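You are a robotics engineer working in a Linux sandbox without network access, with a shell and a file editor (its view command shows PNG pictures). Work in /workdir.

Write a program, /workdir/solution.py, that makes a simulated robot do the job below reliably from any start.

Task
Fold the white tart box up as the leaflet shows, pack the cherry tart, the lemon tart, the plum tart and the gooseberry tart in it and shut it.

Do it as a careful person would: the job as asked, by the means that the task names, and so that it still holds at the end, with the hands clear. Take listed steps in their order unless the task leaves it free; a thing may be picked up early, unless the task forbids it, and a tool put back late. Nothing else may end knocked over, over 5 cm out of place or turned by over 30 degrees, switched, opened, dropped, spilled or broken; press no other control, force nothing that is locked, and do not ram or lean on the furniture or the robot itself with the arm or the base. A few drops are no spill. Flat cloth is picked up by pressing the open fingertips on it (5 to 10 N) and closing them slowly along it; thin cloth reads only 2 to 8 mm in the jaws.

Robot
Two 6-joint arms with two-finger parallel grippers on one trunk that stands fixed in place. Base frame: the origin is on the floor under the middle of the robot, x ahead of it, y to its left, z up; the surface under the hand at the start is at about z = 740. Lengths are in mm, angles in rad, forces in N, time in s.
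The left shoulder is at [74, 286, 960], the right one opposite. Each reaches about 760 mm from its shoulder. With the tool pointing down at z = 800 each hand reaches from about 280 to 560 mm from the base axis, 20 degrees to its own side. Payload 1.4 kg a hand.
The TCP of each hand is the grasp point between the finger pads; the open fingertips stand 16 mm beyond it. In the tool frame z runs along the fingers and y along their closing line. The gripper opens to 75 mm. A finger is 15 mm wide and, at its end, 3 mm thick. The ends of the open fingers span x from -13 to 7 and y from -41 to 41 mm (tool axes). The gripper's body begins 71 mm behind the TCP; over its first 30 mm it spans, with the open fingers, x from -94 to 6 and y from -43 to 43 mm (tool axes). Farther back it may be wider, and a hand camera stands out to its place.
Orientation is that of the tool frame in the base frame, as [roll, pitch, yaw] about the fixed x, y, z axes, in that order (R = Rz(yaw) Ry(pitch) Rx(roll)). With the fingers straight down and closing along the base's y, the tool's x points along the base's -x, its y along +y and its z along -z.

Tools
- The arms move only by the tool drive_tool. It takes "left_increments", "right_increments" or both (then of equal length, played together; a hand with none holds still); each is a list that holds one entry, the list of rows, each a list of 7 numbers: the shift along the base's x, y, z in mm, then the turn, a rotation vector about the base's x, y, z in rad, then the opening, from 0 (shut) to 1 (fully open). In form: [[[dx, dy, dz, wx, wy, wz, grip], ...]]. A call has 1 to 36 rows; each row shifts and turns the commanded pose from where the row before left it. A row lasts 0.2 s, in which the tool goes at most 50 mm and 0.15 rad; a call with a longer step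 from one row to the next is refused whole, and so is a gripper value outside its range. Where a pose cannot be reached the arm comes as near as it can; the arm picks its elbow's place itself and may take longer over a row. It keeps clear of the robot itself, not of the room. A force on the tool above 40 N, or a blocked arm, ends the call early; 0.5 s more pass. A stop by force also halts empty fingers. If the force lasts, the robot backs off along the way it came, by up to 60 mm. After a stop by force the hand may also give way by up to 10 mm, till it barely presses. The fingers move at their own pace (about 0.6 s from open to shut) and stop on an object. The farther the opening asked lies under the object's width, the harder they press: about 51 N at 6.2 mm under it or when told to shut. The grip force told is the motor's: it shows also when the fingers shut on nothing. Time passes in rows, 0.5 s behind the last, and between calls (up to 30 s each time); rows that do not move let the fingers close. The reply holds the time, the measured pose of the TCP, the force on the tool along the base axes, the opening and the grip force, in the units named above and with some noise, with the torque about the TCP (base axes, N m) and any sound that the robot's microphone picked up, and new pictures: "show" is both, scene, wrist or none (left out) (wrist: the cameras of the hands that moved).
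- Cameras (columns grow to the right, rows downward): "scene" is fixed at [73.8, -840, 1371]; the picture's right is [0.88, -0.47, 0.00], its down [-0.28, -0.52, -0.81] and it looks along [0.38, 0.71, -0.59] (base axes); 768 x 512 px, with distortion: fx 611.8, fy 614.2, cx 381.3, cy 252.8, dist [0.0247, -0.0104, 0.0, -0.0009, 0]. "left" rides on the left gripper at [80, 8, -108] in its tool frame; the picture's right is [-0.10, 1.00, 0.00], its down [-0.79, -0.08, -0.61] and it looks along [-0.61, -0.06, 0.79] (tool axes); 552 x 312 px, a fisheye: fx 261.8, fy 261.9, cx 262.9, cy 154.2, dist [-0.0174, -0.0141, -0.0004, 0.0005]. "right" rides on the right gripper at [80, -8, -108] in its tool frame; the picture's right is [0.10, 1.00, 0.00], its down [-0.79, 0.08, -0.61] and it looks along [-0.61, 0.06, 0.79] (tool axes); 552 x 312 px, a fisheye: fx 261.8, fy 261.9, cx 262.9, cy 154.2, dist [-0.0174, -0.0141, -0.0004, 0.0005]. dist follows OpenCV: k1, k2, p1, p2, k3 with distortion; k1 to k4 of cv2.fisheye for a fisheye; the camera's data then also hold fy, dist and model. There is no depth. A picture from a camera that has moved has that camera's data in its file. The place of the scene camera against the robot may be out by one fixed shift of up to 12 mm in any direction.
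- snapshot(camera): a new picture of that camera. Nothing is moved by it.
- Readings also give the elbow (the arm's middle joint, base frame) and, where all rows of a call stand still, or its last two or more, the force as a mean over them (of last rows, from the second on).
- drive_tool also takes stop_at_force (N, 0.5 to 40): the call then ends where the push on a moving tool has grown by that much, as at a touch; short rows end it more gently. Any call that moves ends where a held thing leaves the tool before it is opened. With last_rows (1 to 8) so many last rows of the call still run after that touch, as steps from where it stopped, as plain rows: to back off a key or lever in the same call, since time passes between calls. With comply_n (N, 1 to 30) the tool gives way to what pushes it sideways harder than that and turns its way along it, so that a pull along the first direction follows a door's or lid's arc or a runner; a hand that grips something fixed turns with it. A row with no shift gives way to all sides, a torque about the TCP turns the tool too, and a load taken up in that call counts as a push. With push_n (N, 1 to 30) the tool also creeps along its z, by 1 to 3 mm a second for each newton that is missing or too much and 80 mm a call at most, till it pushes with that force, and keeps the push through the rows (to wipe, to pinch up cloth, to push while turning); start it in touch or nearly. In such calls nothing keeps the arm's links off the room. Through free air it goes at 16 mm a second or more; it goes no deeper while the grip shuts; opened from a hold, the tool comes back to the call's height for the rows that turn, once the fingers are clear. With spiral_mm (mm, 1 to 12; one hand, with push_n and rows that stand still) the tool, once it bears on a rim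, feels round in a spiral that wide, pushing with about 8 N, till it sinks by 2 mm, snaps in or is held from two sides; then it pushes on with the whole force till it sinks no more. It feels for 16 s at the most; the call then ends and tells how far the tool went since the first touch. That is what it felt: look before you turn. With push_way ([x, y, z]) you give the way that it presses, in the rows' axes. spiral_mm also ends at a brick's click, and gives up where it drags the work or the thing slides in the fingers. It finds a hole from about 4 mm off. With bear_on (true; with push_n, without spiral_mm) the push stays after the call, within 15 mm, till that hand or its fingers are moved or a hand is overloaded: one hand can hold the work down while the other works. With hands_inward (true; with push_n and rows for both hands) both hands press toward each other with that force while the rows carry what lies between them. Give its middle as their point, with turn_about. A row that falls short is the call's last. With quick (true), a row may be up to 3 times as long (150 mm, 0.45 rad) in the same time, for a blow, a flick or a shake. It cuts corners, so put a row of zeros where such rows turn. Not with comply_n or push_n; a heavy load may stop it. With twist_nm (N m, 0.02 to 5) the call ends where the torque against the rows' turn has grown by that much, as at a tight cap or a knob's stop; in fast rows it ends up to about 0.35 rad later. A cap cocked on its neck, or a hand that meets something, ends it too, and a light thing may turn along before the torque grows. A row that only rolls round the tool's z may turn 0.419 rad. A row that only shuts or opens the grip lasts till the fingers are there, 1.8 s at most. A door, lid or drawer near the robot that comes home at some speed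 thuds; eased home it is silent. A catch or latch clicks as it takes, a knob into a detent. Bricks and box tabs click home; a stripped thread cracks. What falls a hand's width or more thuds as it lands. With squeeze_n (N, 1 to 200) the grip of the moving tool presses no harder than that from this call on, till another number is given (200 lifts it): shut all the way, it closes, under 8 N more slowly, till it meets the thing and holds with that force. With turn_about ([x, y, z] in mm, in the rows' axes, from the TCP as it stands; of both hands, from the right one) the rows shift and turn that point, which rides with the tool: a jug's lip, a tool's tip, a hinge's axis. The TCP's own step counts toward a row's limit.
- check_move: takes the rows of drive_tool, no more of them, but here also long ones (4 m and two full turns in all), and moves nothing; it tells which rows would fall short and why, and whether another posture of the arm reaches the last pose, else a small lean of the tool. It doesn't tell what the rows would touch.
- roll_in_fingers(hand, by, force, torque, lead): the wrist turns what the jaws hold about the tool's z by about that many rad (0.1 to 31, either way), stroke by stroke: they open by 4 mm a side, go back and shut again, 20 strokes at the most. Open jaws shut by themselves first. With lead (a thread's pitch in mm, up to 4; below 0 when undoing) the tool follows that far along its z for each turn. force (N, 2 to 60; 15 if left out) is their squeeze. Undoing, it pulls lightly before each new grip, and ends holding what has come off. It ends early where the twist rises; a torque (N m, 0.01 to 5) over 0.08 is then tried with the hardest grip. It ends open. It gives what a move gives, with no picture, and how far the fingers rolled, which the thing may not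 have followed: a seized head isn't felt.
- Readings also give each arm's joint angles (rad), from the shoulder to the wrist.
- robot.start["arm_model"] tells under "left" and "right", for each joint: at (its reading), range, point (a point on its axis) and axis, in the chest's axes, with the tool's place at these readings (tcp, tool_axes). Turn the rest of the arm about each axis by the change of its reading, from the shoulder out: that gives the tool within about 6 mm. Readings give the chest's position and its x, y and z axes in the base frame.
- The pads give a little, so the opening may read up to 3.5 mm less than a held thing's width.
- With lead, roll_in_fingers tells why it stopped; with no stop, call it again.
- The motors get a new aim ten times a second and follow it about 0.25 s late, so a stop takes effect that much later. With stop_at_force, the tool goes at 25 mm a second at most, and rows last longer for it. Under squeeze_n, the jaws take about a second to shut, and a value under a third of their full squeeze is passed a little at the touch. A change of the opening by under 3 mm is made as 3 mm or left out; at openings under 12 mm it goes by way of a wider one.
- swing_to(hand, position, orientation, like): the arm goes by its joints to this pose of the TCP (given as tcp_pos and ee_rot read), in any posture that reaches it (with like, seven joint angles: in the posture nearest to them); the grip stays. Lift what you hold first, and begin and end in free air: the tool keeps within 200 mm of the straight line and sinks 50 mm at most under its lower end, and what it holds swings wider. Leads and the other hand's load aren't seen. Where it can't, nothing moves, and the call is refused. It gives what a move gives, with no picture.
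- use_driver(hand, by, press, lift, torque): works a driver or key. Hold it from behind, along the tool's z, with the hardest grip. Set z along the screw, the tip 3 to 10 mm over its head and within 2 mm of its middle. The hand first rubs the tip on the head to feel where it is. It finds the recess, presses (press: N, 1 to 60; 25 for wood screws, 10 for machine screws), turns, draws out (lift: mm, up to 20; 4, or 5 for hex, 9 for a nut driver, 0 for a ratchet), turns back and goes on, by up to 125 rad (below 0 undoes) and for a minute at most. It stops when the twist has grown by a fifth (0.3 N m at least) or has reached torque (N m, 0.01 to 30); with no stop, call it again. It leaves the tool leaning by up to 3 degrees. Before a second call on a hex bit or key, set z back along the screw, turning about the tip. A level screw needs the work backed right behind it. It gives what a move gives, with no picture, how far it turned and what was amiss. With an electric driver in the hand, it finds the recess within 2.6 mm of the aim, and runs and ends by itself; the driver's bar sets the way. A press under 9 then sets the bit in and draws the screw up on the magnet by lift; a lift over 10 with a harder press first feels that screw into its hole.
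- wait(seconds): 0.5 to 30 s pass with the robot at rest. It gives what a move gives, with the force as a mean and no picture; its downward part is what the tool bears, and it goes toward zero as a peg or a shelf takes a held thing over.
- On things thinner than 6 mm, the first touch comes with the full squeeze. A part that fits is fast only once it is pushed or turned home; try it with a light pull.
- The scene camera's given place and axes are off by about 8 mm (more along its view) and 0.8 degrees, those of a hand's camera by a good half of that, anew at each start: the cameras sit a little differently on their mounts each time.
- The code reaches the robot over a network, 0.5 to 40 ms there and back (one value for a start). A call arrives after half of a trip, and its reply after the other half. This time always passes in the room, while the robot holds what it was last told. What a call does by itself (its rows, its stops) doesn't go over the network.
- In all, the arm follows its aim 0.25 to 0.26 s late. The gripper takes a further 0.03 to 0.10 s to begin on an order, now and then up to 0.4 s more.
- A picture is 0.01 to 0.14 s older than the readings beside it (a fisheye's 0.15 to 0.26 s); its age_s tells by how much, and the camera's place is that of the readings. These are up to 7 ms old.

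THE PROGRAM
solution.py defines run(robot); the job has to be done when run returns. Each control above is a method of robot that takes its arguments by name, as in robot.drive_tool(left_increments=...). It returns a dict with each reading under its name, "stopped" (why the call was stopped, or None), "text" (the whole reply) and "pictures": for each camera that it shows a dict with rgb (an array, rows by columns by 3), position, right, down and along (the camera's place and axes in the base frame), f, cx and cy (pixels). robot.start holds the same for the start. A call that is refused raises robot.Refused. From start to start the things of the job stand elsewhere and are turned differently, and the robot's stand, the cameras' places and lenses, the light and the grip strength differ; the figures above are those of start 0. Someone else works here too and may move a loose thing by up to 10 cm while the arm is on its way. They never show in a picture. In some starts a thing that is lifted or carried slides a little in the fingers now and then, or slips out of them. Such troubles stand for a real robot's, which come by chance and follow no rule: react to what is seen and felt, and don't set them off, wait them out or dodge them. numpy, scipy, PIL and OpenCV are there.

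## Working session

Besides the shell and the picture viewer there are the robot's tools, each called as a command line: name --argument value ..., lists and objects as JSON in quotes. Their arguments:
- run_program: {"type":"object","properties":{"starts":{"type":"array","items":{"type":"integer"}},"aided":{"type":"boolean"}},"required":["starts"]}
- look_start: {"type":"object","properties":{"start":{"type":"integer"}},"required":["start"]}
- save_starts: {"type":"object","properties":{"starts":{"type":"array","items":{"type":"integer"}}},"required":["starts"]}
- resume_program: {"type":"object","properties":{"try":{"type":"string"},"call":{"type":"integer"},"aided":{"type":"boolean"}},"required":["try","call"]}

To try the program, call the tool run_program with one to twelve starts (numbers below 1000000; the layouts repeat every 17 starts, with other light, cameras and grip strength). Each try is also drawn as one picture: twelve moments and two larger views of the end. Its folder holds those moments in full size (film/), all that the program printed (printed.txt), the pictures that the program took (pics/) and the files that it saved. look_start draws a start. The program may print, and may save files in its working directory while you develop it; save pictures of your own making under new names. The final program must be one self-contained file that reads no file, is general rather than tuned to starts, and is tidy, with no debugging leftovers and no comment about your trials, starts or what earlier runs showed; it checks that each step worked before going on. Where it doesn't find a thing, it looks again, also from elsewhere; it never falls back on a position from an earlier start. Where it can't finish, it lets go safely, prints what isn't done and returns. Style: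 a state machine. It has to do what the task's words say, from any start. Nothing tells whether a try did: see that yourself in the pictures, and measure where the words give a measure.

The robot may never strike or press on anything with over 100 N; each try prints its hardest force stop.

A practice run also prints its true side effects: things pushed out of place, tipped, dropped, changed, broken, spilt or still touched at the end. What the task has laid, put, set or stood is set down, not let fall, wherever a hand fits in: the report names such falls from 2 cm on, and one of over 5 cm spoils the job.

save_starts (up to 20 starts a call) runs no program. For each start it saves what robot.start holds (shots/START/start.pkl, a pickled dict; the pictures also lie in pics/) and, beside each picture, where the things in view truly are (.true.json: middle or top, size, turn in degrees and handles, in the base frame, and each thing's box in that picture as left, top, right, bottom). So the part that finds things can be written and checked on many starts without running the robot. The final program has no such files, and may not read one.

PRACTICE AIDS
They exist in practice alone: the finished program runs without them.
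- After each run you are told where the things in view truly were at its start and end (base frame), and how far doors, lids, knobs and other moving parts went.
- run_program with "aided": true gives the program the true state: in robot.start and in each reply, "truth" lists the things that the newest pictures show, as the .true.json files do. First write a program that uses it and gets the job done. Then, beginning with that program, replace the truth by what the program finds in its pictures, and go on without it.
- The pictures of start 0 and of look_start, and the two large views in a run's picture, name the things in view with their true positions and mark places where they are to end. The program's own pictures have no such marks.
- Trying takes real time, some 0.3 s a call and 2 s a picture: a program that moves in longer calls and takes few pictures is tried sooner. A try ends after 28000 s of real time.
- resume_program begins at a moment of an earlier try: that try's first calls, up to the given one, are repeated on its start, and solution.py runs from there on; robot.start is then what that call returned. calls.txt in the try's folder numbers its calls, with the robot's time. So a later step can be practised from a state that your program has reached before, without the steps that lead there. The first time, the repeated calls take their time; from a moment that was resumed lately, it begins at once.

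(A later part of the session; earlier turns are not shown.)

```bash
cd /workdir/w/src; cat f_steps.py
```

```text
# ---------------------------------------------------------------- the steps

TART_SQUEEZE = 4
LOCKED = {'front': (90, 2), 'rim': (81, 2), 'inner': (99, 2), 'near side': (89, 2), 'far side': (89, 2),
          'near front ear': (90, 2), 'far front ear': (90, 2)}


class Folder(Worker):
    """The steps of the job. Each makes one attempt, and tells whether the step is seen to be done."""

    def __init__(self, robot):
        super().__init__(robot)
        self.goal = None
        self.bite = None
        self.grasp_pitch = 0

    def find_things(self):
        box = self.box
        self.survey(200, 44)
        for hand, v in (('right', -150), ('left', 20)):
            self.park(other(hand))
            for yaw, height in ((25, 110), (-15, 60)):
                way = Way(box.at(-30, v, height), box.R @ ori(yaw * self.arms[hand].side, 10), OPEN)
                self.go({hand: self.above(hand, way, height)})
                box.see_carton(hand, self.view(hand))
        self.find_tarts(chart=True)
        self.goal = min((vec(x, y, TABLE) for x in range(358, 403, 11) for y in range(-25, 36, 15)), key=self.drawback)
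        return True

    def sweep(self, goal):
        """The carton's edges on its way to a place, where it stands square to the robot."""
        box = self.box
        return np.array([box.moved(k * (goal - box.origin), -k * box.yaw).marks() for k in np.linspace(0, 1, 12)])

    def in_the_way(self, goal):
        sweep = self.sweep(goal)
        away = lambda foot: np.linalg.norm(sweep - foot, axis=2).min(1) - TART_RADIUS
        return [name for name, foot in self.table.tarts.items()
                if not self.in_carton(foot) and (away(foot)[-1] < 30 or away(foot)[2:].min() < 8)]

    def drawback(self, goal):
        """What speaks against working at a place: the arms' reach, the table's edge, the leaflet and the tarts."""
        return (abs(goal[0] - 380) / 15 + abs(goal[1] - 5) / 30 + max(0, self.table.near_edge() + 80 - goal[0]) / 5
                + max(0, 50 - self.table.from_leaflet(self.sweep(goal)[-1]).min()) / 8 + len(self.in_the_way(goal)))

    def misplaced(self):
        off = np.linalg.norm((self.goal - self.box.origin)[:2]) + 2.5 * abs(self.box.yaw)
        return off > (8 if self.cramped else 42) or bool(self.cramped and self.in_the_way(self.goal))

    def move_carton(self):
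        """Sets aside a tart that is in the way or, once none is, slides the carton to its place."""
        box = self.box
        for name in self.in_the_way(self.goal)[:1]:
            return self.move_tart(name, self.asides)
        plan = self.choose(carries(box, self.goal))
        hand = plan.hand
        self.park(other(hand))
        self.go({hand: plan.hover})
        self.look(hand)
        plan = Carry(box, self.goal, *plan.variant)
        self.follow({hand: [plan.hover, blend(plan.near, plan.hover, 0.6)]})
        self.settle({hand: plan.near})
        self.follow({hand: plan.take + plan.work}, step=10, twist=0.04, squeeze_n=28)
        self.settle({hand: plan.work[-1]})
        self.follow({hand: plan.leave}, step=15, squeeze_n=200)
        box.origin, box.R = self.goal + (box.origin[2] - TABLE) * Z, turn(Z, -box.yaw) @ box.R
        box.loosen(shift=8, yaw=4, folds=1)
        self.cramped = False
        self.look(hand)

    def crease(self, names, wanted):
        """Bites a panel over, unless it already stands up by itself."""
        box, plan = self.box, self.bite
        plan = Bite(box, plan.name, *plan.variant) if plan and plan.name in names else None
        if not plan or self.room(plan) < 12:
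            plan = self.choose(bites(box, [plan.name] if plan else names))
        self.bite, name, hand = plan, plan.name, plan.hand
        self.park(other(hand))
        self.go({hand: plan.hover})
        self.look(hand)
        start = reach_and_bend(box, name)[1]
        if start > wanted:
            return True
        plan = Bite(box, name, *plan.variant)
        if self.room(plan) < 0:
            return False
        self.follow({hand: [plan.hover]})
        self.settle({hand: plan.near})
        bent = self.follow({hand: plan.land}, step=8) and self.follow({hand: plan.work}, step=8, squeeze_n=plan.squeeze)
        if bent and (plan.reached > 120 or name == 'rim'):
            self.robot.wait(seconds=25)
        if not (bent and self.follow({hand: plan.leave}, step=10, squeeze_n=200)):
            self.back_off({hand: plan.leave[-1]})
        box.loosen(shift=5, yaw=2, folds=0.5)
        rest = max(start, rest_angle(plan.reached))
        if name == 'rim':
            box.expect('rim', 0.1 * rest, 3)
            box.expect('inner', 0.9 * rest, 8, (-3, 0.9 * rest + 18))
        else:
            box.expect(name, rest, 10, (max(start - 6, 0), rest + 18))
        return False

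    def raise_side(self, name):
        return self.box[name] > 74 and not self.box.ranges or self.crease([name], 74)

    def team_up(self, helpers, groups):
        """One hand presses the carton down, and the other looks at it from where its work begins."""
        hold, plan = self.choose_pair(helpers, groups)
        self.park(plan.hand)
        self.go({hold.hand: hold.hover})
        self.look(hold.hand)
        hold = Hold(self.box, *hold.variant)
        self.follow({hold.hand: [hold.hover, hold.near]})
        self.follow({hold.hand: [hold.press._replace(force=-4 * Z), hold.press]}, step=6)
        self.go({plan.hand: plan.hover})
        return hold, plan

    def release(self, hold):
        self.follow({hold.hand: [hold.near._replace(at=hold.press.at), hold.near, hold.hover]}, step=20)

    def fold_ear(self, name):
        box = self.box
        if box[name] > 70 and not box.ranges:
            return True
        places = {'left': (40, 112, 170), 'right': (-40, -120, -230)}
        hold, plan = self.team_up(lambda hand: holds(box, hand, places[hand]), ear_twists(box, name))
        hand = plan.hand
        self.look(hand)
        plan = EarTwist(box, name, *plan.variant)
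        self.follow({hand: [plan.hover, plan.near._replace(at=plan.near.at + 30 * Z)]})
        self.settle({hand: plan.near})
        self.follow({hand: plan.take + plan.work}, step=10, squeeze_n=28)
        self.robot.wait(seconds=20)
        self.follow({hand: plan.leave}, step=12, squeeze_n=200)
        self.release(hold)
        box.loosen(shift=3, yaw=1.5, folds=1)
        box.expect(name, 85, 10, (0, 110))
        self.look(hand)
        return box[name] > 70

    def lift(self, wall, wanted):
        box = self.box
        if box[wall] > wanted:
            return True
        places = (-30, -50) if wall == 'front' else (20, 35)
        hold, plan = self.team_up(lambda hand: holds(box, hand, places, 15), lifts(box, wall))
        name, hand = plan.variant[:2]
        self.look(hand)
        plan = Lift(box, wall, *plan.variant)
        self.follow({hand: [plan.hover, blend(plan.near, plan.hover, 0.55)]})
        self.settle({hand: plan.near})
        self.follow({hand: plan.take + plan.work}, step=10, squeeze_n=28)
        self.robot.wait(seconds=15)
        self.follow({hand: plan.leave}, step=12, squeeze_n=200)
        self.release(hold)
        box.loosen(shift=3, yaw=1.5, folds=2)
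        box.expect(wall, plan.rest, 8, (0, 48))
        box.expect(name, box[name], 8, (box[name] - 24, box[name] + 9))
        self.look(hand)
        return box[wall] > wanted

    def lock_front(self):
        box = self.box
        if box['front'] > 80:
            return True
        hold, plan = self.team_up(lambda hand: holds(box, hand, (-30, -50), 17), wall_rolls(box))
        hand = plan.hand
        self.look(hand)
        plan = WallRoll(box, *plan.variant)
        self.follow({hand: [plan.hover._replace(opening=45)] * 2})
        self.settle({hand: plan.near})
        self.clicks = 0
        going = (self.push_along(hand, plan.roll, 16, squeeze_n=28)
                 and self.follow({hand: plan.pinch}, step=8, squeeze_n=28)
                 and self.follow({hand: [plan.tilt] + plan.press[:2]}, step=8, twist=0.06))
        for press, squeeze in ((1, 9), (2, 9), (2, 5), (2, 30), (2, 4)):
            if going and self.clicks < 2:
                going = self.follow({hand: [plan.press[press]] * 4}, squeeze_n=squeeze)
        if not (going and self.follow({hand: plan.leave}, step=12, squeeze_n=200)):
            self.back_off({hand: plan.leave[-1]})
        self.release(hold)
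        box.loosen(shift=3, yaw=1.5, folds=1)
        box.guesses = [LOCKED] + [{'front': (front, 7), 'rim': (rim, 8), 'inner': (inner, 10)}
                                  for front in (42, 56, 70) for rim, inner in ((15, 60), (40, 60))]
        self.look(hand)
        return box['front'] > 80

    def raise_lid(self):
        box = self.box
        if box['back'] > 34:
            return True
        hold, plan = self.team_up(lambda hand: [h for h in holds(box, hand, (45,), 15) if abs(h.variant[4]) > 20],
                                  lid_pushes(box, False))
        plan = LidPush(box, False, *plan.variant)
        self.follow({plan.hand: [plan.hover, plan.near] + plan.work + [plan.home]}, step=12)
        self.robot.wait(seconds=25)
        self.follow({plan.hand: plan.leave}, step=15)
        self.release(hold)
        box.loosen(shift=3, yaw=1.5, folds=1)
        box.guesses = [{'back': (back, 7), 'lid': (lid, 7)} for back, lid in ((44, 18), (54, 18), (32, 10), (18, 0))]
        self.park(plan.hand)
        self.view_inside()
        return box['back'] > 34

    def view_inside(self):
        self.park('right')
        self.go({'left': self.above('left', Way(self.box.at(10, 30, 0), self.box.R @ ori(-60, 0), OPEN), 135)})
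        self.count_packed('left', self.look('left'))

    def asides(self, name, arm, pitch):
        """Ways to set a tart down on bare table, off the carton's path and apart from the other tarts."""
        foot, spots = self.table.tarts[name], self.table.free_spots(50)[::7]
        others = [at for key, at in self.table.tarts.items() if key != name] + [arm.root]
        spots = spots[(cdist(spots, self.sweep(self.goal)[:, ::4].reshape(-1, 3)).min(1) > TART_RADIUS + 55)
                      & (cdist(spots, others).min(1) > 105)]
        reach = np.linalg.norm((spots - arm.root)[:, :2], axis=1)
        cost = np.linalg.norm(spots - foot, axis=1) + 2 * np.maximum(np.abs(reach - 400 - 1.5 * pitch) - 50, 0)
        return [plan for spot in spots[np.argsort(cost)[:30:6]] for plan in grasps(spot, name, arm, pitch, OPEN, (0,))]

    def slots(self, name, arm, pitch):
        """Ways to set a tart down in a slot that no other tart is in."""
        others = [foot for key, foot in self.tarts().items() if key != name] + [arm.root]
        feet = [foot for foot in map(self.box.at, SLOTS) if cdist([foot], others).min() > 2 * TART_RADIUS + 1]
        return [plan for foot in feet for plan in boxed_grasps(self.box, foot, name, arm, pitch)]

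    def tart_moves(self, name, places):
        """Pairs of a grasp and a way to set the tart down, with the hand as upright as its reach allows.

        A tart that takes a very slanted hand is only brought nearer.
        """
        foot = self.table.tarts[name]
        arm = self.arms['left' if foot[1] > self.box.origin[1] else 'right']
        for pitch in (5, 18, -12, 30, 40, 50, 58):
            takes = self.ranked(boxed_grasps(self.box, foot, name, arm, pitch) if self.in_carton(foot)
                                else grasps(foot, name, arm, pitch, OPEN))
            puts = self.ranked((places if pitch < 45 else self.asides)(name, arm, pitch)) if takes else []
            yield [(min(takes[0][0], room), (takes[0][1], put)) for room, put in puts[:1]]

    def move_tart(self, name, places):
        take, put = self.accept(self.tart_moves(name, places), 14)
        hand, arm, tarts = take.hand, self.arms[take.hand], self.table.tarts
        self.park(other(hand))
        self.go({hand: take.hover})
        if self.spot_tart(hand, name) > 25:
            return
        take = Grasp(tarts[name], *take.variant)
        self.settle({hand: take.near})
        if take.variant[3] < 35 and self.spot_tart(hand, name) > 12:
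            return
        take = Grasp(tarts[name], *take.variant)
        self.follow({hand: [take.near]})
        self.settle({hand: take.down})
        arm.holding, self.grasp_pitch = name, take.variant[3]
        self.follow({hand: [take.down] * 12}, squeeze_n=TART_SQUEEZE)
        del tarts[name]
        self.follow({hand: [take.near]}, step=12)
        self.check_grip(arm)
        self.set_down(put)

    def check_grip(self, arm):
        if abs(arm.opening - 2 * TART_RADIUS) > 9:
            arm.holding = None
            self.follow({arm.name: [arm.here()._replace(opening=OPEN)] * 4}, squeeze_n=200)
            raise Upset

    def set_down(self, put):
        box, name, hand, arm = self.box, put.tart, put.hand, self.arms[put.hand]
        boxed, spot = self.in_carton(put.foot), (put.foot - box.origin) @ box.R
        self.go({hand: put.hover})
        self.check_grip(arm)
        view = self.look(hand) if boxed else self.view(hand)
        put = Grasp(box.at(spot) if boxed else put.foot, *put.variant, self.grip_point(hand, view))
        self.follow({hand: [put.hover]})
        self.settle({hand: put.near})
        self.check_grip(arm)
        self.settle({hand: put.down._replace(at=put.down.at + 6 * Z)})
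        self.follow({hand: [put.down] * 3}, step=3)
        arm.holding = None
        self.follow({hand: [put.down] * 4})
        self.follow({hand: [put.near, put.hover]}, step=15, squeeze_n=200)
        self.table.tarts[name] = put.foot
        if boxed:
            self.view_inside()
        else:
            self.spot_tart(hand, name)

    def grip_point(self, hand, view):
        """Where the middle of the held tart's top is in the tool's frame."""
        arm = self.arms[hand]
        tcp, R = arm.forward(arm.true_joints())[:2]
        found = [(*self.table.match(hand, view, arm.holding, tcp + R @ GRIP - (TART_HEIGHT + sunk) * Z, 24), sunk)
                 for sunk in (0, 4, 8, -4)]
        foot, score, _ = max(found, key=lambda x: x[1] - abs(x[2]) / 200)
        return (foot + TART_HEIGHT * Z - tcp) @ R if score > 0.5 else GRIP

    def pack(self):
        loose = [name for name in FILLINGS if name not in self.packed]
        if any(name not in self.table.tarts for name in loose):
            self.view_inside()
            if any(name not in self.tarts() for name in loose):
                self.find_tarts()
        elif loose:
            reach = lambda foot: 1e4 * self.in_carton(foot) + min(np.linalg.norm(foot - a.root) for a in self.arms.values())
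            self.move_tart(max(loose, key=lambda name: reach(self.table.tarts[name])), self.slots)
        return len(self.packed) == len(FILLINGS)

    def shut(self):
        box = self.box
        if box['lid'] > 74:
            return True
        stop, push = self.choose_pair(lambda hand: stops(box, hand), lid_pushes(box, True))
        tuck = self.choose(tucks(box))
        self.go({stop.hand: stop.hover})
        self.look(stop.hand)
        stop, push, tuck = Stop(box, *stop.variant), LidPush(box, True, *push.variant), Tuck(box, *tuck.variant)
        self.follow({stop.hand: [stop.hover, stop.near]})
        self.settle({stop.hand: stop.press})
        self.go({push.hand: push.hover})
        self.follow({push.hand: [push.near] + push.work[:4]}, step=12)
        self.push_along(push.hand, push.work[4:] + [push.home], 7)
        self.follow({stop.hand: stop.leave}, step=20)
        self.swing({tuck.hand: tuck.hover._replace(at=tuck.hover.at + 50 * box.R @ Y)})
        self.follow({tuck.hand: [tuck.hover]})
        self.settle({tuck.hand: tuck.near})
        for way in tuck.work:
            backing = box.R @ Y * max(0, -way.force @ box.R @ Y - 1)
            self.follow({tuck.hand: [way], push.hand: [push.home._replace(force=backing)]}, step=6)
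        self.follow({push.hand: push.leave}, step=15)
        self.follow({tuck.hand: tuck.leave}, step=12)
        self.follow({h: [self.above(h, a.here(), 230)] for h, a in self.arms.items()})
        box.loosen(shift=6, yaw=2, folds=1)
        box.guesses = [{'back': (87, 2), 'lid': (83, 4), 'flap': (93, 3)}] + [
            {'back': (back, 7), 'lid': (lid, 7), 'flap': (62, 7)} for back, lid in ((50, 30), (50, 45), (62, 45), (75, 60))]
        self.park(push.hand)
        self.go({tuck.hand: self.lookout(tuck.hand, *box.at(0, 70, 0)[:2], -30, 5)})
        self.look(tuck.hand)
        return box['lid'] > 74

    def press_lid(self):
        box = self.box
        plan = self.choose(lid_presses(box))
        self.go({plan.hand: plan.hover})
        self.look(plan.hand)
        if box['back'] + box['lid'] > 177:
            return True
        plan = LidPress(box, *plan.variant)
        self.follow({plan.hand: [plan.hover, plan.near]})
        self.push_along(plan.hand, plan.work, 12)
        self.robot.wait(seconds=25)
        self.follow({plan.hand: plan.leave}, step=12)
        box.loosen(shift=2, yaw=1)
        box.guesses = [{'back': (88, 1.5), 'lid': (lid, 3), 'flap': (180 - lid, 3)} for lid in (84, 89, 94)]
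        return False


# ---------------------------------------------------------------- the state machine

# The main line of states: what each is to do, the step with its arguments, and how often it may be tried.
STATES = [('find the things', Folder.find_things, (), 2),
          ('raise a side', Folder.crease, (SIDES, 50), 14),
          *[('raise the ' + name, Folder.raise_side, (name,), 14) for name in SIDES],
          *[('fold in the ' + name, Folder.fold_ear, (name,), 6) for name in EARS],
          ('crease the inner wall', Folder.crease, (['rim'], 45), 14),
          ('raise the front wall', Folder.lift, ('front', 24), 6),
          ('lock the front wall', Folder.lock_front, (), 6),
          *[('fold the ' + name, Folder.crease, ([name], 81), 14) for name in WINGS],
          ('fold the flap', Folder.crease, (['flap'], 45), 14),
          ('crease the back wall', Folder.lift, ('back', 10), 6),
          ('raise the lid', Folder.raise_lid, (), 5),
          ('pack the tarts', Folder.pack, (), 24),
          ('shut the lid', Folder.shut, (), 6),
          ('press the lid home', Folder.press_lid, (), 6)]
DETOURS = {'find the carton again': 30, 'put the tart down': 8, 'bring the carton within reach': 20}


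class Job(Folder):
    """Goes through STATES in their order, by way of a detour whenever the carton or a tart is out of place."""

    def __init__(self, robot):
        super().__init__(robot)
        self.stage = 0
        self.tries = Counter()

    def next_state(self):
        carrying = [arm for arm in self.arms.values() if arm.holding]
        if self.stage and not self.carton_seen:
            return 'find the carton again', Job.survey, (140, 28)
        if carrying:
            return 'put the tart down', Job.put_down, (carrying[0],)
        if 1 < self.stage < len(STATES) - 1 and not self.box.ranges and self.misplaced():
            return 'bring the carton within reach', Job.move_carton, ()
        return STATES[self.stage][:3]

    def put_down(self, arm):
        """Sets down a tart that is still in the hand: in the carton if that can be done, or else on the table."""
        pitch = self.grasp_pitch
        self.table.tarts[arm.holding] = arm.tcp * (1, 1, 0) + TABLE * Z
        groups = [self.slots, self.asides][self.box['back'] < 34 or self.tries['put the tart down'] > 3:]
        put = self.choose(places(arm.holding, arm, pitch) for places in groups)
        del self.table.tarts[arm.holding]
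        self.set_down(put)

    def advance(self):
        name, step, arguments = self.next_state()
        self.tries[name] += 1
        if self.tries[name] > DETOURS.get(name, STATES[self.stage][3]):
            raise Trouble('could not ' + name)
        try:
            if step(self, *arguments) and name not in DETOURS:
                self.stage, self.cramped = self.stage + 1, False
        except Upset:
            self.withdraw()

    def work(self):
        try:
            while self.stage < len(STATES):
                self.advance()
            print('The box is folded, packed and shut.')
        except (Trouble, self.robot.Refused) as trouble:
            print('Stopped: %s. Not done: %s.' % (trouble, ', '.join(state[0] for state in STATES[self.stage:])))
        self.withdraw()
        for hand in HANDS:
            self.park(hand)


def run(robot):
    Job(robot).work()
```

```bash
cd /workdir/w/src; cat e_job.py; cd /workdir/runs; cat 079_start13/log.txt
```

```text
# ---------------------------------------------------------------- planning and looking

def gap(a, b):
    """The least distance between the hulls of the two arms, each in several postures."""
    return (cdist(a.reshape(-1, 3), b.reshape(-1, 3))
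            - np.tile(HULL_RADIUS, len(a))[:, None] - np.tile(HULL_RADIUS, len(b))).min()


TRAVEL_HEIGHTS = (110, 165, 220, 275)
CARTON_LOOKOUTS = ((400, 190), (340, 230), (440, 170))
TABLE_LOOKOUTS = ((350, 200, -10, -20), (450, 380, 0, 20), (400, 230, -10, 0), (350, 420, 15, -20), (380, 300, -25, 10))


class Worker(Rig):
    """Chooses among plans, travels between them, and looks for the carton and the tarts."""

    def __init__(self, robot):
        super().__init__(robot)
        self.carton_seen = False
        self.cramped = False
        self.packed = {}

    def tarts(self):
        """The feet of all tarts whose place is known."""
        return {**self.table.tarts, **{name: self.box.at(spot) for name, spot in self.packed.items()}}

    def clearance(self, arm, hulls, touched=(), tart=None):
        """The least distance from an arm in these postures to the robot, the leaflet, the tarts and the carton."""
        x, y, z = np.moveaxis(hulls, -1, 0)
        beyond = lambda *parts: np.linalg.norm(np.maximum(parts, 0), axis=0)
        gaps = [beyond(x - 155, np.abs(z - 850) - 15), self.table.from_leaflet(hulls) + 15,
                beyond(np.hypot(x - arm.root[0], y - arm.root[1]) - 62, 860 - z) + 99 * (HULL_LINK > 0),
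                z - TABLE + 99 * (HULL[:, 5] != 0) + 8]
        gaps += [beyond(np.hypot(x - foot[0], y - foot[1]) - TART_RADIUS, z - foot[2] - TART_HEIGHT) + 6
                 for name, foot in self.tarts().items() if name != tart]
        return min((np.array(gaps) - HULL_RADIUS).min(), self.box.gap(hulls, touched))

    def room(self, plan):
        """The least margin, roughly in mm, that a plan keeps to the arm's limits and to what is around."""
        arm, least, hulls, told = self.arms[plan.hand], 40, [], []
        for way in plan.ways():
            q, torque, room = arm.solve(way)
            least = min(least, room)
            if least < 0:
                return least
            hulls.append(arm.hull(q, way.opening))
            told += [arm.hull(q + torque / SERVO, way.opening)] if torque.any() else []
        plan.hulls = np.array(hulls + told)
        plate = np.hypot(np.maximum(plan.hulls[..., 0] - 155, 0), np.maximum(np.abs(plan.hulls[..., 2] - 850) - 15, 0))
        return min(least, (plate - HULL_RADIUS).min(),
                   self.clearance(arm, np.array(hulls), plan.touched, getattr(plan, 'tart', None)))

    def ranked(self, plans):
        return sorted((x for x in ((self.room(p), p) for p in plans) if x[0] > 0), key=lambda x: -x[0])

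    def accept(self, options, enough):
        """The best option of the first group that has one with room enough, or else the best of all."""
        most, best = 0, None
        for group in options:
            most, best = max([(most, best)] + list(group), key=lambda x: x[0])
            if most > enough:
                break
        if not best:
            self.cramped = True
            raise Upset
        return best

    def choose(self, groups, enough=12):
        return self.accept((self.ranked(group) for group in groups), enough)

    def choose_pair(self, helpers, groups, enough=12):
        """Plans for a helping hand and a working hand that leave room for each other."""
        helping = functools.cache(lambda hand: self.ranked(helpers(hand)))
        return self.accept(([(min(room, spare, gap(helper.hulls, plan.hulls)), (helper, plan))
                             for room, plan in self.ranked(group)[:6] for spare, helper in helping(other(plan.hand))]
                            for group in groups), enough)

    def above(self, hand, way, height):
        """The way point lifted to a height, and drawn back as far as the arm needs for that."""
        way = way._replace(at=way.at + Z * max(0, TABLE + height - way.at[2]), force=np.zeros(3))
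        inward = unit((self.arms[hand].root - way.at) * (1, 1, 0))
        for back, lean in sorted(itertools.product(range(0, 130, 10), range(0, 41, 4)), key=lambda x: x[0] + 3 * x[1]):
            drawn = way._replace(at=way.at + back * inward, R=turn(np.cross(Z, inward), lean) @ way.R)
            if self.arms[hand].solve(drawn)[2] > 6:
                return drawn
        return way

    def passage(self, hand, start, goal):
        """The two ends of a swing that is high enough to clear the carton."""
        arm, options = self.arms[hand], []
        for height in TRAVEL_HEIGHTS:
            ends = [self.above(hand, way, height) for way in (start, goal)]
            hulls = [arm.hull(q, OPEN) for q in np.linspace(*(arm.solve(way)[0] for way in ends), 14)]
            options.append((self.box.gap(np.array(hulls), ()), ends))
            if options[-1][0] > 32:
                break
        return max(options, key=lambda x: x[0])[1]

    def go(self, goals):
        now = {h: self.arms[h].here(goals[h].point) for h in goals}
        if any(np.linalg.norm(now[h].at - g.at) > 45 or np.linalg.norm(rotvec(now[h].R @ g.R.T)) > 0.5
               for h, g in goals.items()):
            ends = {h: self.passage(h, now[h], g) for h, g in goals.items()}
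            self.follow({h: [ends[h][0]] for h in goals})
            self.swing({h: ends[h][1] for h in goals})
        self.follow({h: [g, g] for h, g in goals.items()})

    def park(self, hand):
        arm = self.arms[hand]
        if arm.tcp[2] < 950 or arm.tcp[1] * arm.side < 350:
            self.go({hand: Way(vec(290, 400 * arm.side, 960), ori(0, 10), OPEN)})

    def withdraw(self):
        """Lifts the hands off whatever they are at."""
        self.follow({h: [self.above(h, arm.here(), 110)] for h, arm in self.arms.items()}, squeeze_n=self.squeeze())

    def squeeze(self):
        return TART_SQUEEZE if any(arm.holding for arm in self.arms.values()) else 200

    def back_off(self, goals):
        """Takes hands that were stopped into free air, and finds out where their commands stand."""
        self.swing(goals)
        self.settle(goals)

    def lookout(self, hand, x, y, yaw, pitch):
        arm = self.arms[hand]
        for height in (200, 250, 300):
            way = self.above(hand, Way(vec(x, y, TABLE), ori(yaw * arm.side, pitch), OPEN), height)
            if self.box.gap(arm.hull(arm.solve(way)[0], OPEN)[None], ()) > 60:
                break
        return way

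    def look(self, hand):
        """Takes a picture and finds the carton in it; upsets the step if it is not about where it was thought to be."""
        box, view = self.box, self.view(hand)
        before = copy.copy(box)
        if not box.see_carton(hand, view):
            box.search({hand: view}, 70, 16)
            if not box.see_carton(hand, view):
                box.origin, box.R = before.origin, before.R
                self.carton_seen = False
        if not self.carton_seen or np.linalg.norm(box.origin - before.origin) > 30 or abs(box.yaw - before.yaw) > 10:
            raise Upset
        return view

    def survey(self, reach, twist):
        """Finds the carton anew, from high up and with both cameras."""
        box = self.box
        for x, y in CARTON_LOOKOUTS:
            self.go({h: self.lookout(h, x, box.at(0, -60, 0)[1] + y * a.side, -10, 0) for h, a in self.arms.items()})
            views, before = {h: self.view(h) for h in HANDS}, copy.copy(box)
            box.search(views, reach, twist)
            self.carton_seen = any([box.see_carton(h, views[h]) for h in HANDS])
            if self.carton_seen:
                return
            box.origin, box.R = before.origin, before.R
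        raise Trouble('the carton is not to be seen')

    def find_tarts(self, chart=False):
        """Looks over the table from more and more places, until all tarts that are not packed have been seen."""
        table, best = self.table, {}
        wanted = [name for name in FILLINGS if name not in self.packed]
        for count, (x, y, yaw, pitch) in enumerate(TABLE_LOOKOUTS):
            self.go({h: self.lookout(h, x, y * a.side, yaw, pitch) for h, a in self.arms.items()})
            for hand in HANDS:
                view = self.view(hand)
                if chart:
                    table.chart(hand, view)
                for name in wanted:
                    foot, score = table.match(hand, view, name, vec(480, 0, TABLE), 620)
                    if score > best.get(name, (0.4,))[0]:
                        best[name] = score, foot
            if count >= 2 * chart and len(best) == len(wanted) and min(score for score, _ in best.values()) > 0.65:
                break
        table.tarts = {name: foot for name, (_, foot) in best.items()}

    def spot_tart(self, hand, name):
        """Finds a tart near its known place in a new picture; gives how far it was from there."""
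        table, view = self.table, self.view(hand)
        before = table.tarts.pop(name)
        foot, score = table.match(hand, view, name, before, 130)
        if score < 0.45:
            raise Upset
        table.tarts[name] = foot
        return np.linalg.norm(foot - before)

    def in_carton(self, foot):
        return np.abs((foot - self.box.origin) @ self.box.R)[:2].max() < 75

    def count_packed(self, hand, view):
        """Notes which tarts stand in their slots, and where the others in the carton are."""
        for name in FILLINGS:
            foot, score = self.table.match(hand, view, name, self.box.at(0, 0, CARD), 75)
            if score > 0.5 and self.in_carton(foot):
                spot = (foot - self.box.origin) @ self.box.R
                self.packed.pop(name, None)
                self.table.tarts[name] = foot
                if cdist([spot], SLOTS).min() < 9:
                    self.packed[name] = spot
                    del self.table.tarts[name]
#0 t0 find the things
    #5 l q0.89 (366 28 y2) d(+1 +3 -4.0)
    #5 r q0.93 (366 28 y2) d(+8 +4 -2.1)
    #12 r q0.93 (366 28 y2) d(+5 -1 -1.9)
    #16 r q0.95 (366 28 y2) d(+3 -5 -1.8)
    #23 l q0.92 (366 28 y2) d(-1 -4 -1.1)
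    #27 l q0.88 (366 28 y2) d(+0 -5 -1.4)
    #42 find_tarts  c(495 375)d(+9 -7) l(308 265)d(+2 -2) g(405 -375)d(-8 -7) p(315 -485)d(-10 -13)
#42 t54 raise a side
    goal [380.   5. 740.] edge 170.0 in way ['gooseberry']
    room 25 near side(left,60,180,5,38)
    #49 l q0.76 (366 28 y2) d(+1 -6 -1.5)
#54 t81 raise a side
    #56 l q0.68 (364 28 y2) d(+2 -5 -1.2) NS=4/3
#64 t98 raise a side
    #66 l q0.65 (363 29 y2) d(+2 -5 -1.0) NS=13/14
#71 t112 raise a side
    #73 l FAIL0.52 (363 29 y2) d(+2 -5 -1.0) NS=29/31
    #73 l FAIL0.52 (363 29 y2) d(+2 +5 -1.0)
    UPSET in look < crease < advance
#74 t115 find the carton again
    #79 l q0.87 (363 29 y2) d(+0 -5 -0.9)
    #79 r q0.91 (363 29 y2) d(+1 -5 -0.8)
#79 t120 raise a side
    #86 l FAIL0.50 (363 29 y2) d(+1 -5 -0.8)
    #86 l FAIL0.50 (363 29 y2) d(+1 -15 -0.8)
    UPSET in look < crease < advance
#87 t134 find the carton again
    #92 l q0.87 (363 29 y2) d(+1 -5 -0.7)
    #92 r q0.91 (363 29 y2) d(+2 -5 -0.7)
#92 t140 raise a side
    #99 l FAIL0.49 (363 29 y2) d(+2 -5 -0.7)
    #99 l FAIL0.49 (363 29 y2) d(+2 -15 -0.7)
    UPSET in look < crease < advance
#100 t153 find the carton again
    #105 l q0.87 (363 29 y2) d(+2 -5 -0.7)
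    #105 r q0.91 (363 29 y2) d(+1 -5 -0.7)
#105 t159 raise a side
    #112 l FAIL0.43 (363 29 y2) d(+1 -5 -0.7)
    #112 l FAIL0.43 (363 29 y2) d(+1 -15 -0.7)
    UPSET in look < crease < advance
#113 t172 find the carton again
    #118 l q0.87 (363 29 y2) d(+2 -5 -0.6)
    #118 r q0.92 (363 29 y2) d(+2 -5 -0.7)
#118 t178 raise a side
    #125 l FAIL0.38 (363 29 y2) d(+2 -5 -0.7)
    #125 l FAIL0.39 (363 29 y2) d(+2 -5 -4.7)
    UPSET in look < crease < advance
#126 t191 find the carton again
    #131 l q0.87 (363 29 y2) d(+2 -5 -0.8)
    #131 r q0.94 (363 29 y2) d(+2 -5 -0.8)
#131 t197 raise a side
    #138 l FAIL0.45 (363 29 y2) d(+2 -5 -0.8)
    #138 l FAIL0.45 (363 29 y2) d(+2 -15 -0.8)
    UPSET in look < crease < advance
#139 t210 find the carton again
    #144 l q0.90 (363 29 y2) d(+1 -6 -0.8)
    #144 r q0.93 (363 29 y2) d(+2 -5 -0.8)
#144 t216 raise a side
    #151 l FAIL0.46 (363 29 y2) d(+2 -5 -0.8)
    #151 l FAIL0.46 (363 29 y2) d(+2 -15 -0.8)
    UPSET in look < crease < advance
#152 t229 find the carton again
    #157 l q0.87 (363 29 y2) d(+2 -5 -0.7)
    #157 r q0.93 (363 29 y2) d(+1 -5 -0.8)
#157 t235 raise a side
    #164 l FAIL0.47 (363 29 y2) d(+1 -5 -0.8)
    #164 l FAIL0.47 (363 29 y2) d(+2 -15 -0.8)
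    UPSET in look < crease < advance
#165 t248 find the carton again
    #170 l q0.88 (363 29 y2) d(+2 -5 -0.7)
    #170 r q0.93 (363 29 y2) d(+1 -5 -0.7)
#170 t254 raise a side
    #177 l FAIL0.49 (363 29 y2) d(+1 -5 -0.7)
    #177 l FAIL0.49 (363 29 y2) d(+1 -15 -0.7)
    UPSET in look < crease < advance
#178 t267 find the carton again
    #183 l q0.88 (363 29 y2) d(+1 -5 -0.8)
    #183 r q0.94 (363 29 y2) d(+3 -5 -0.8)
#183 t273 raise a side
    #190 l FAIL0.50 (363 29 y2) d(+3 -5 -0.8)
    #190 l FAIL0.50 (363 29 y2) d(+3 -15 -0.8)
    UPSET in look < crease < advance
#191 t286 find the carton again
    #196 l q0.87 (363 29 y2) d(+2 -5 -0.8)
    #196 r q0.93 (363 29 y2) d(+1 -5 -0.7)
#196 t292 raise a side
    #203 l FAIL0.45 (363 29 y2) d(+1 -5 -0.7)
    #203 l FAIL0.44 (363 29 y2) d(+2 -15 -0.7)
    UPSET in look < crease < advance
#204 t306 find the carton again
    #209 l q0.87 (363 29 y2) d(+2 -5 -0.8)
    #209 r q0.93 (363 29 y2) d(+3 -5 -0.8)
#209 t311 raise a side
END #220 t331 (363 29 y2) d(+3 -5 -0.8) NS=29/31
```

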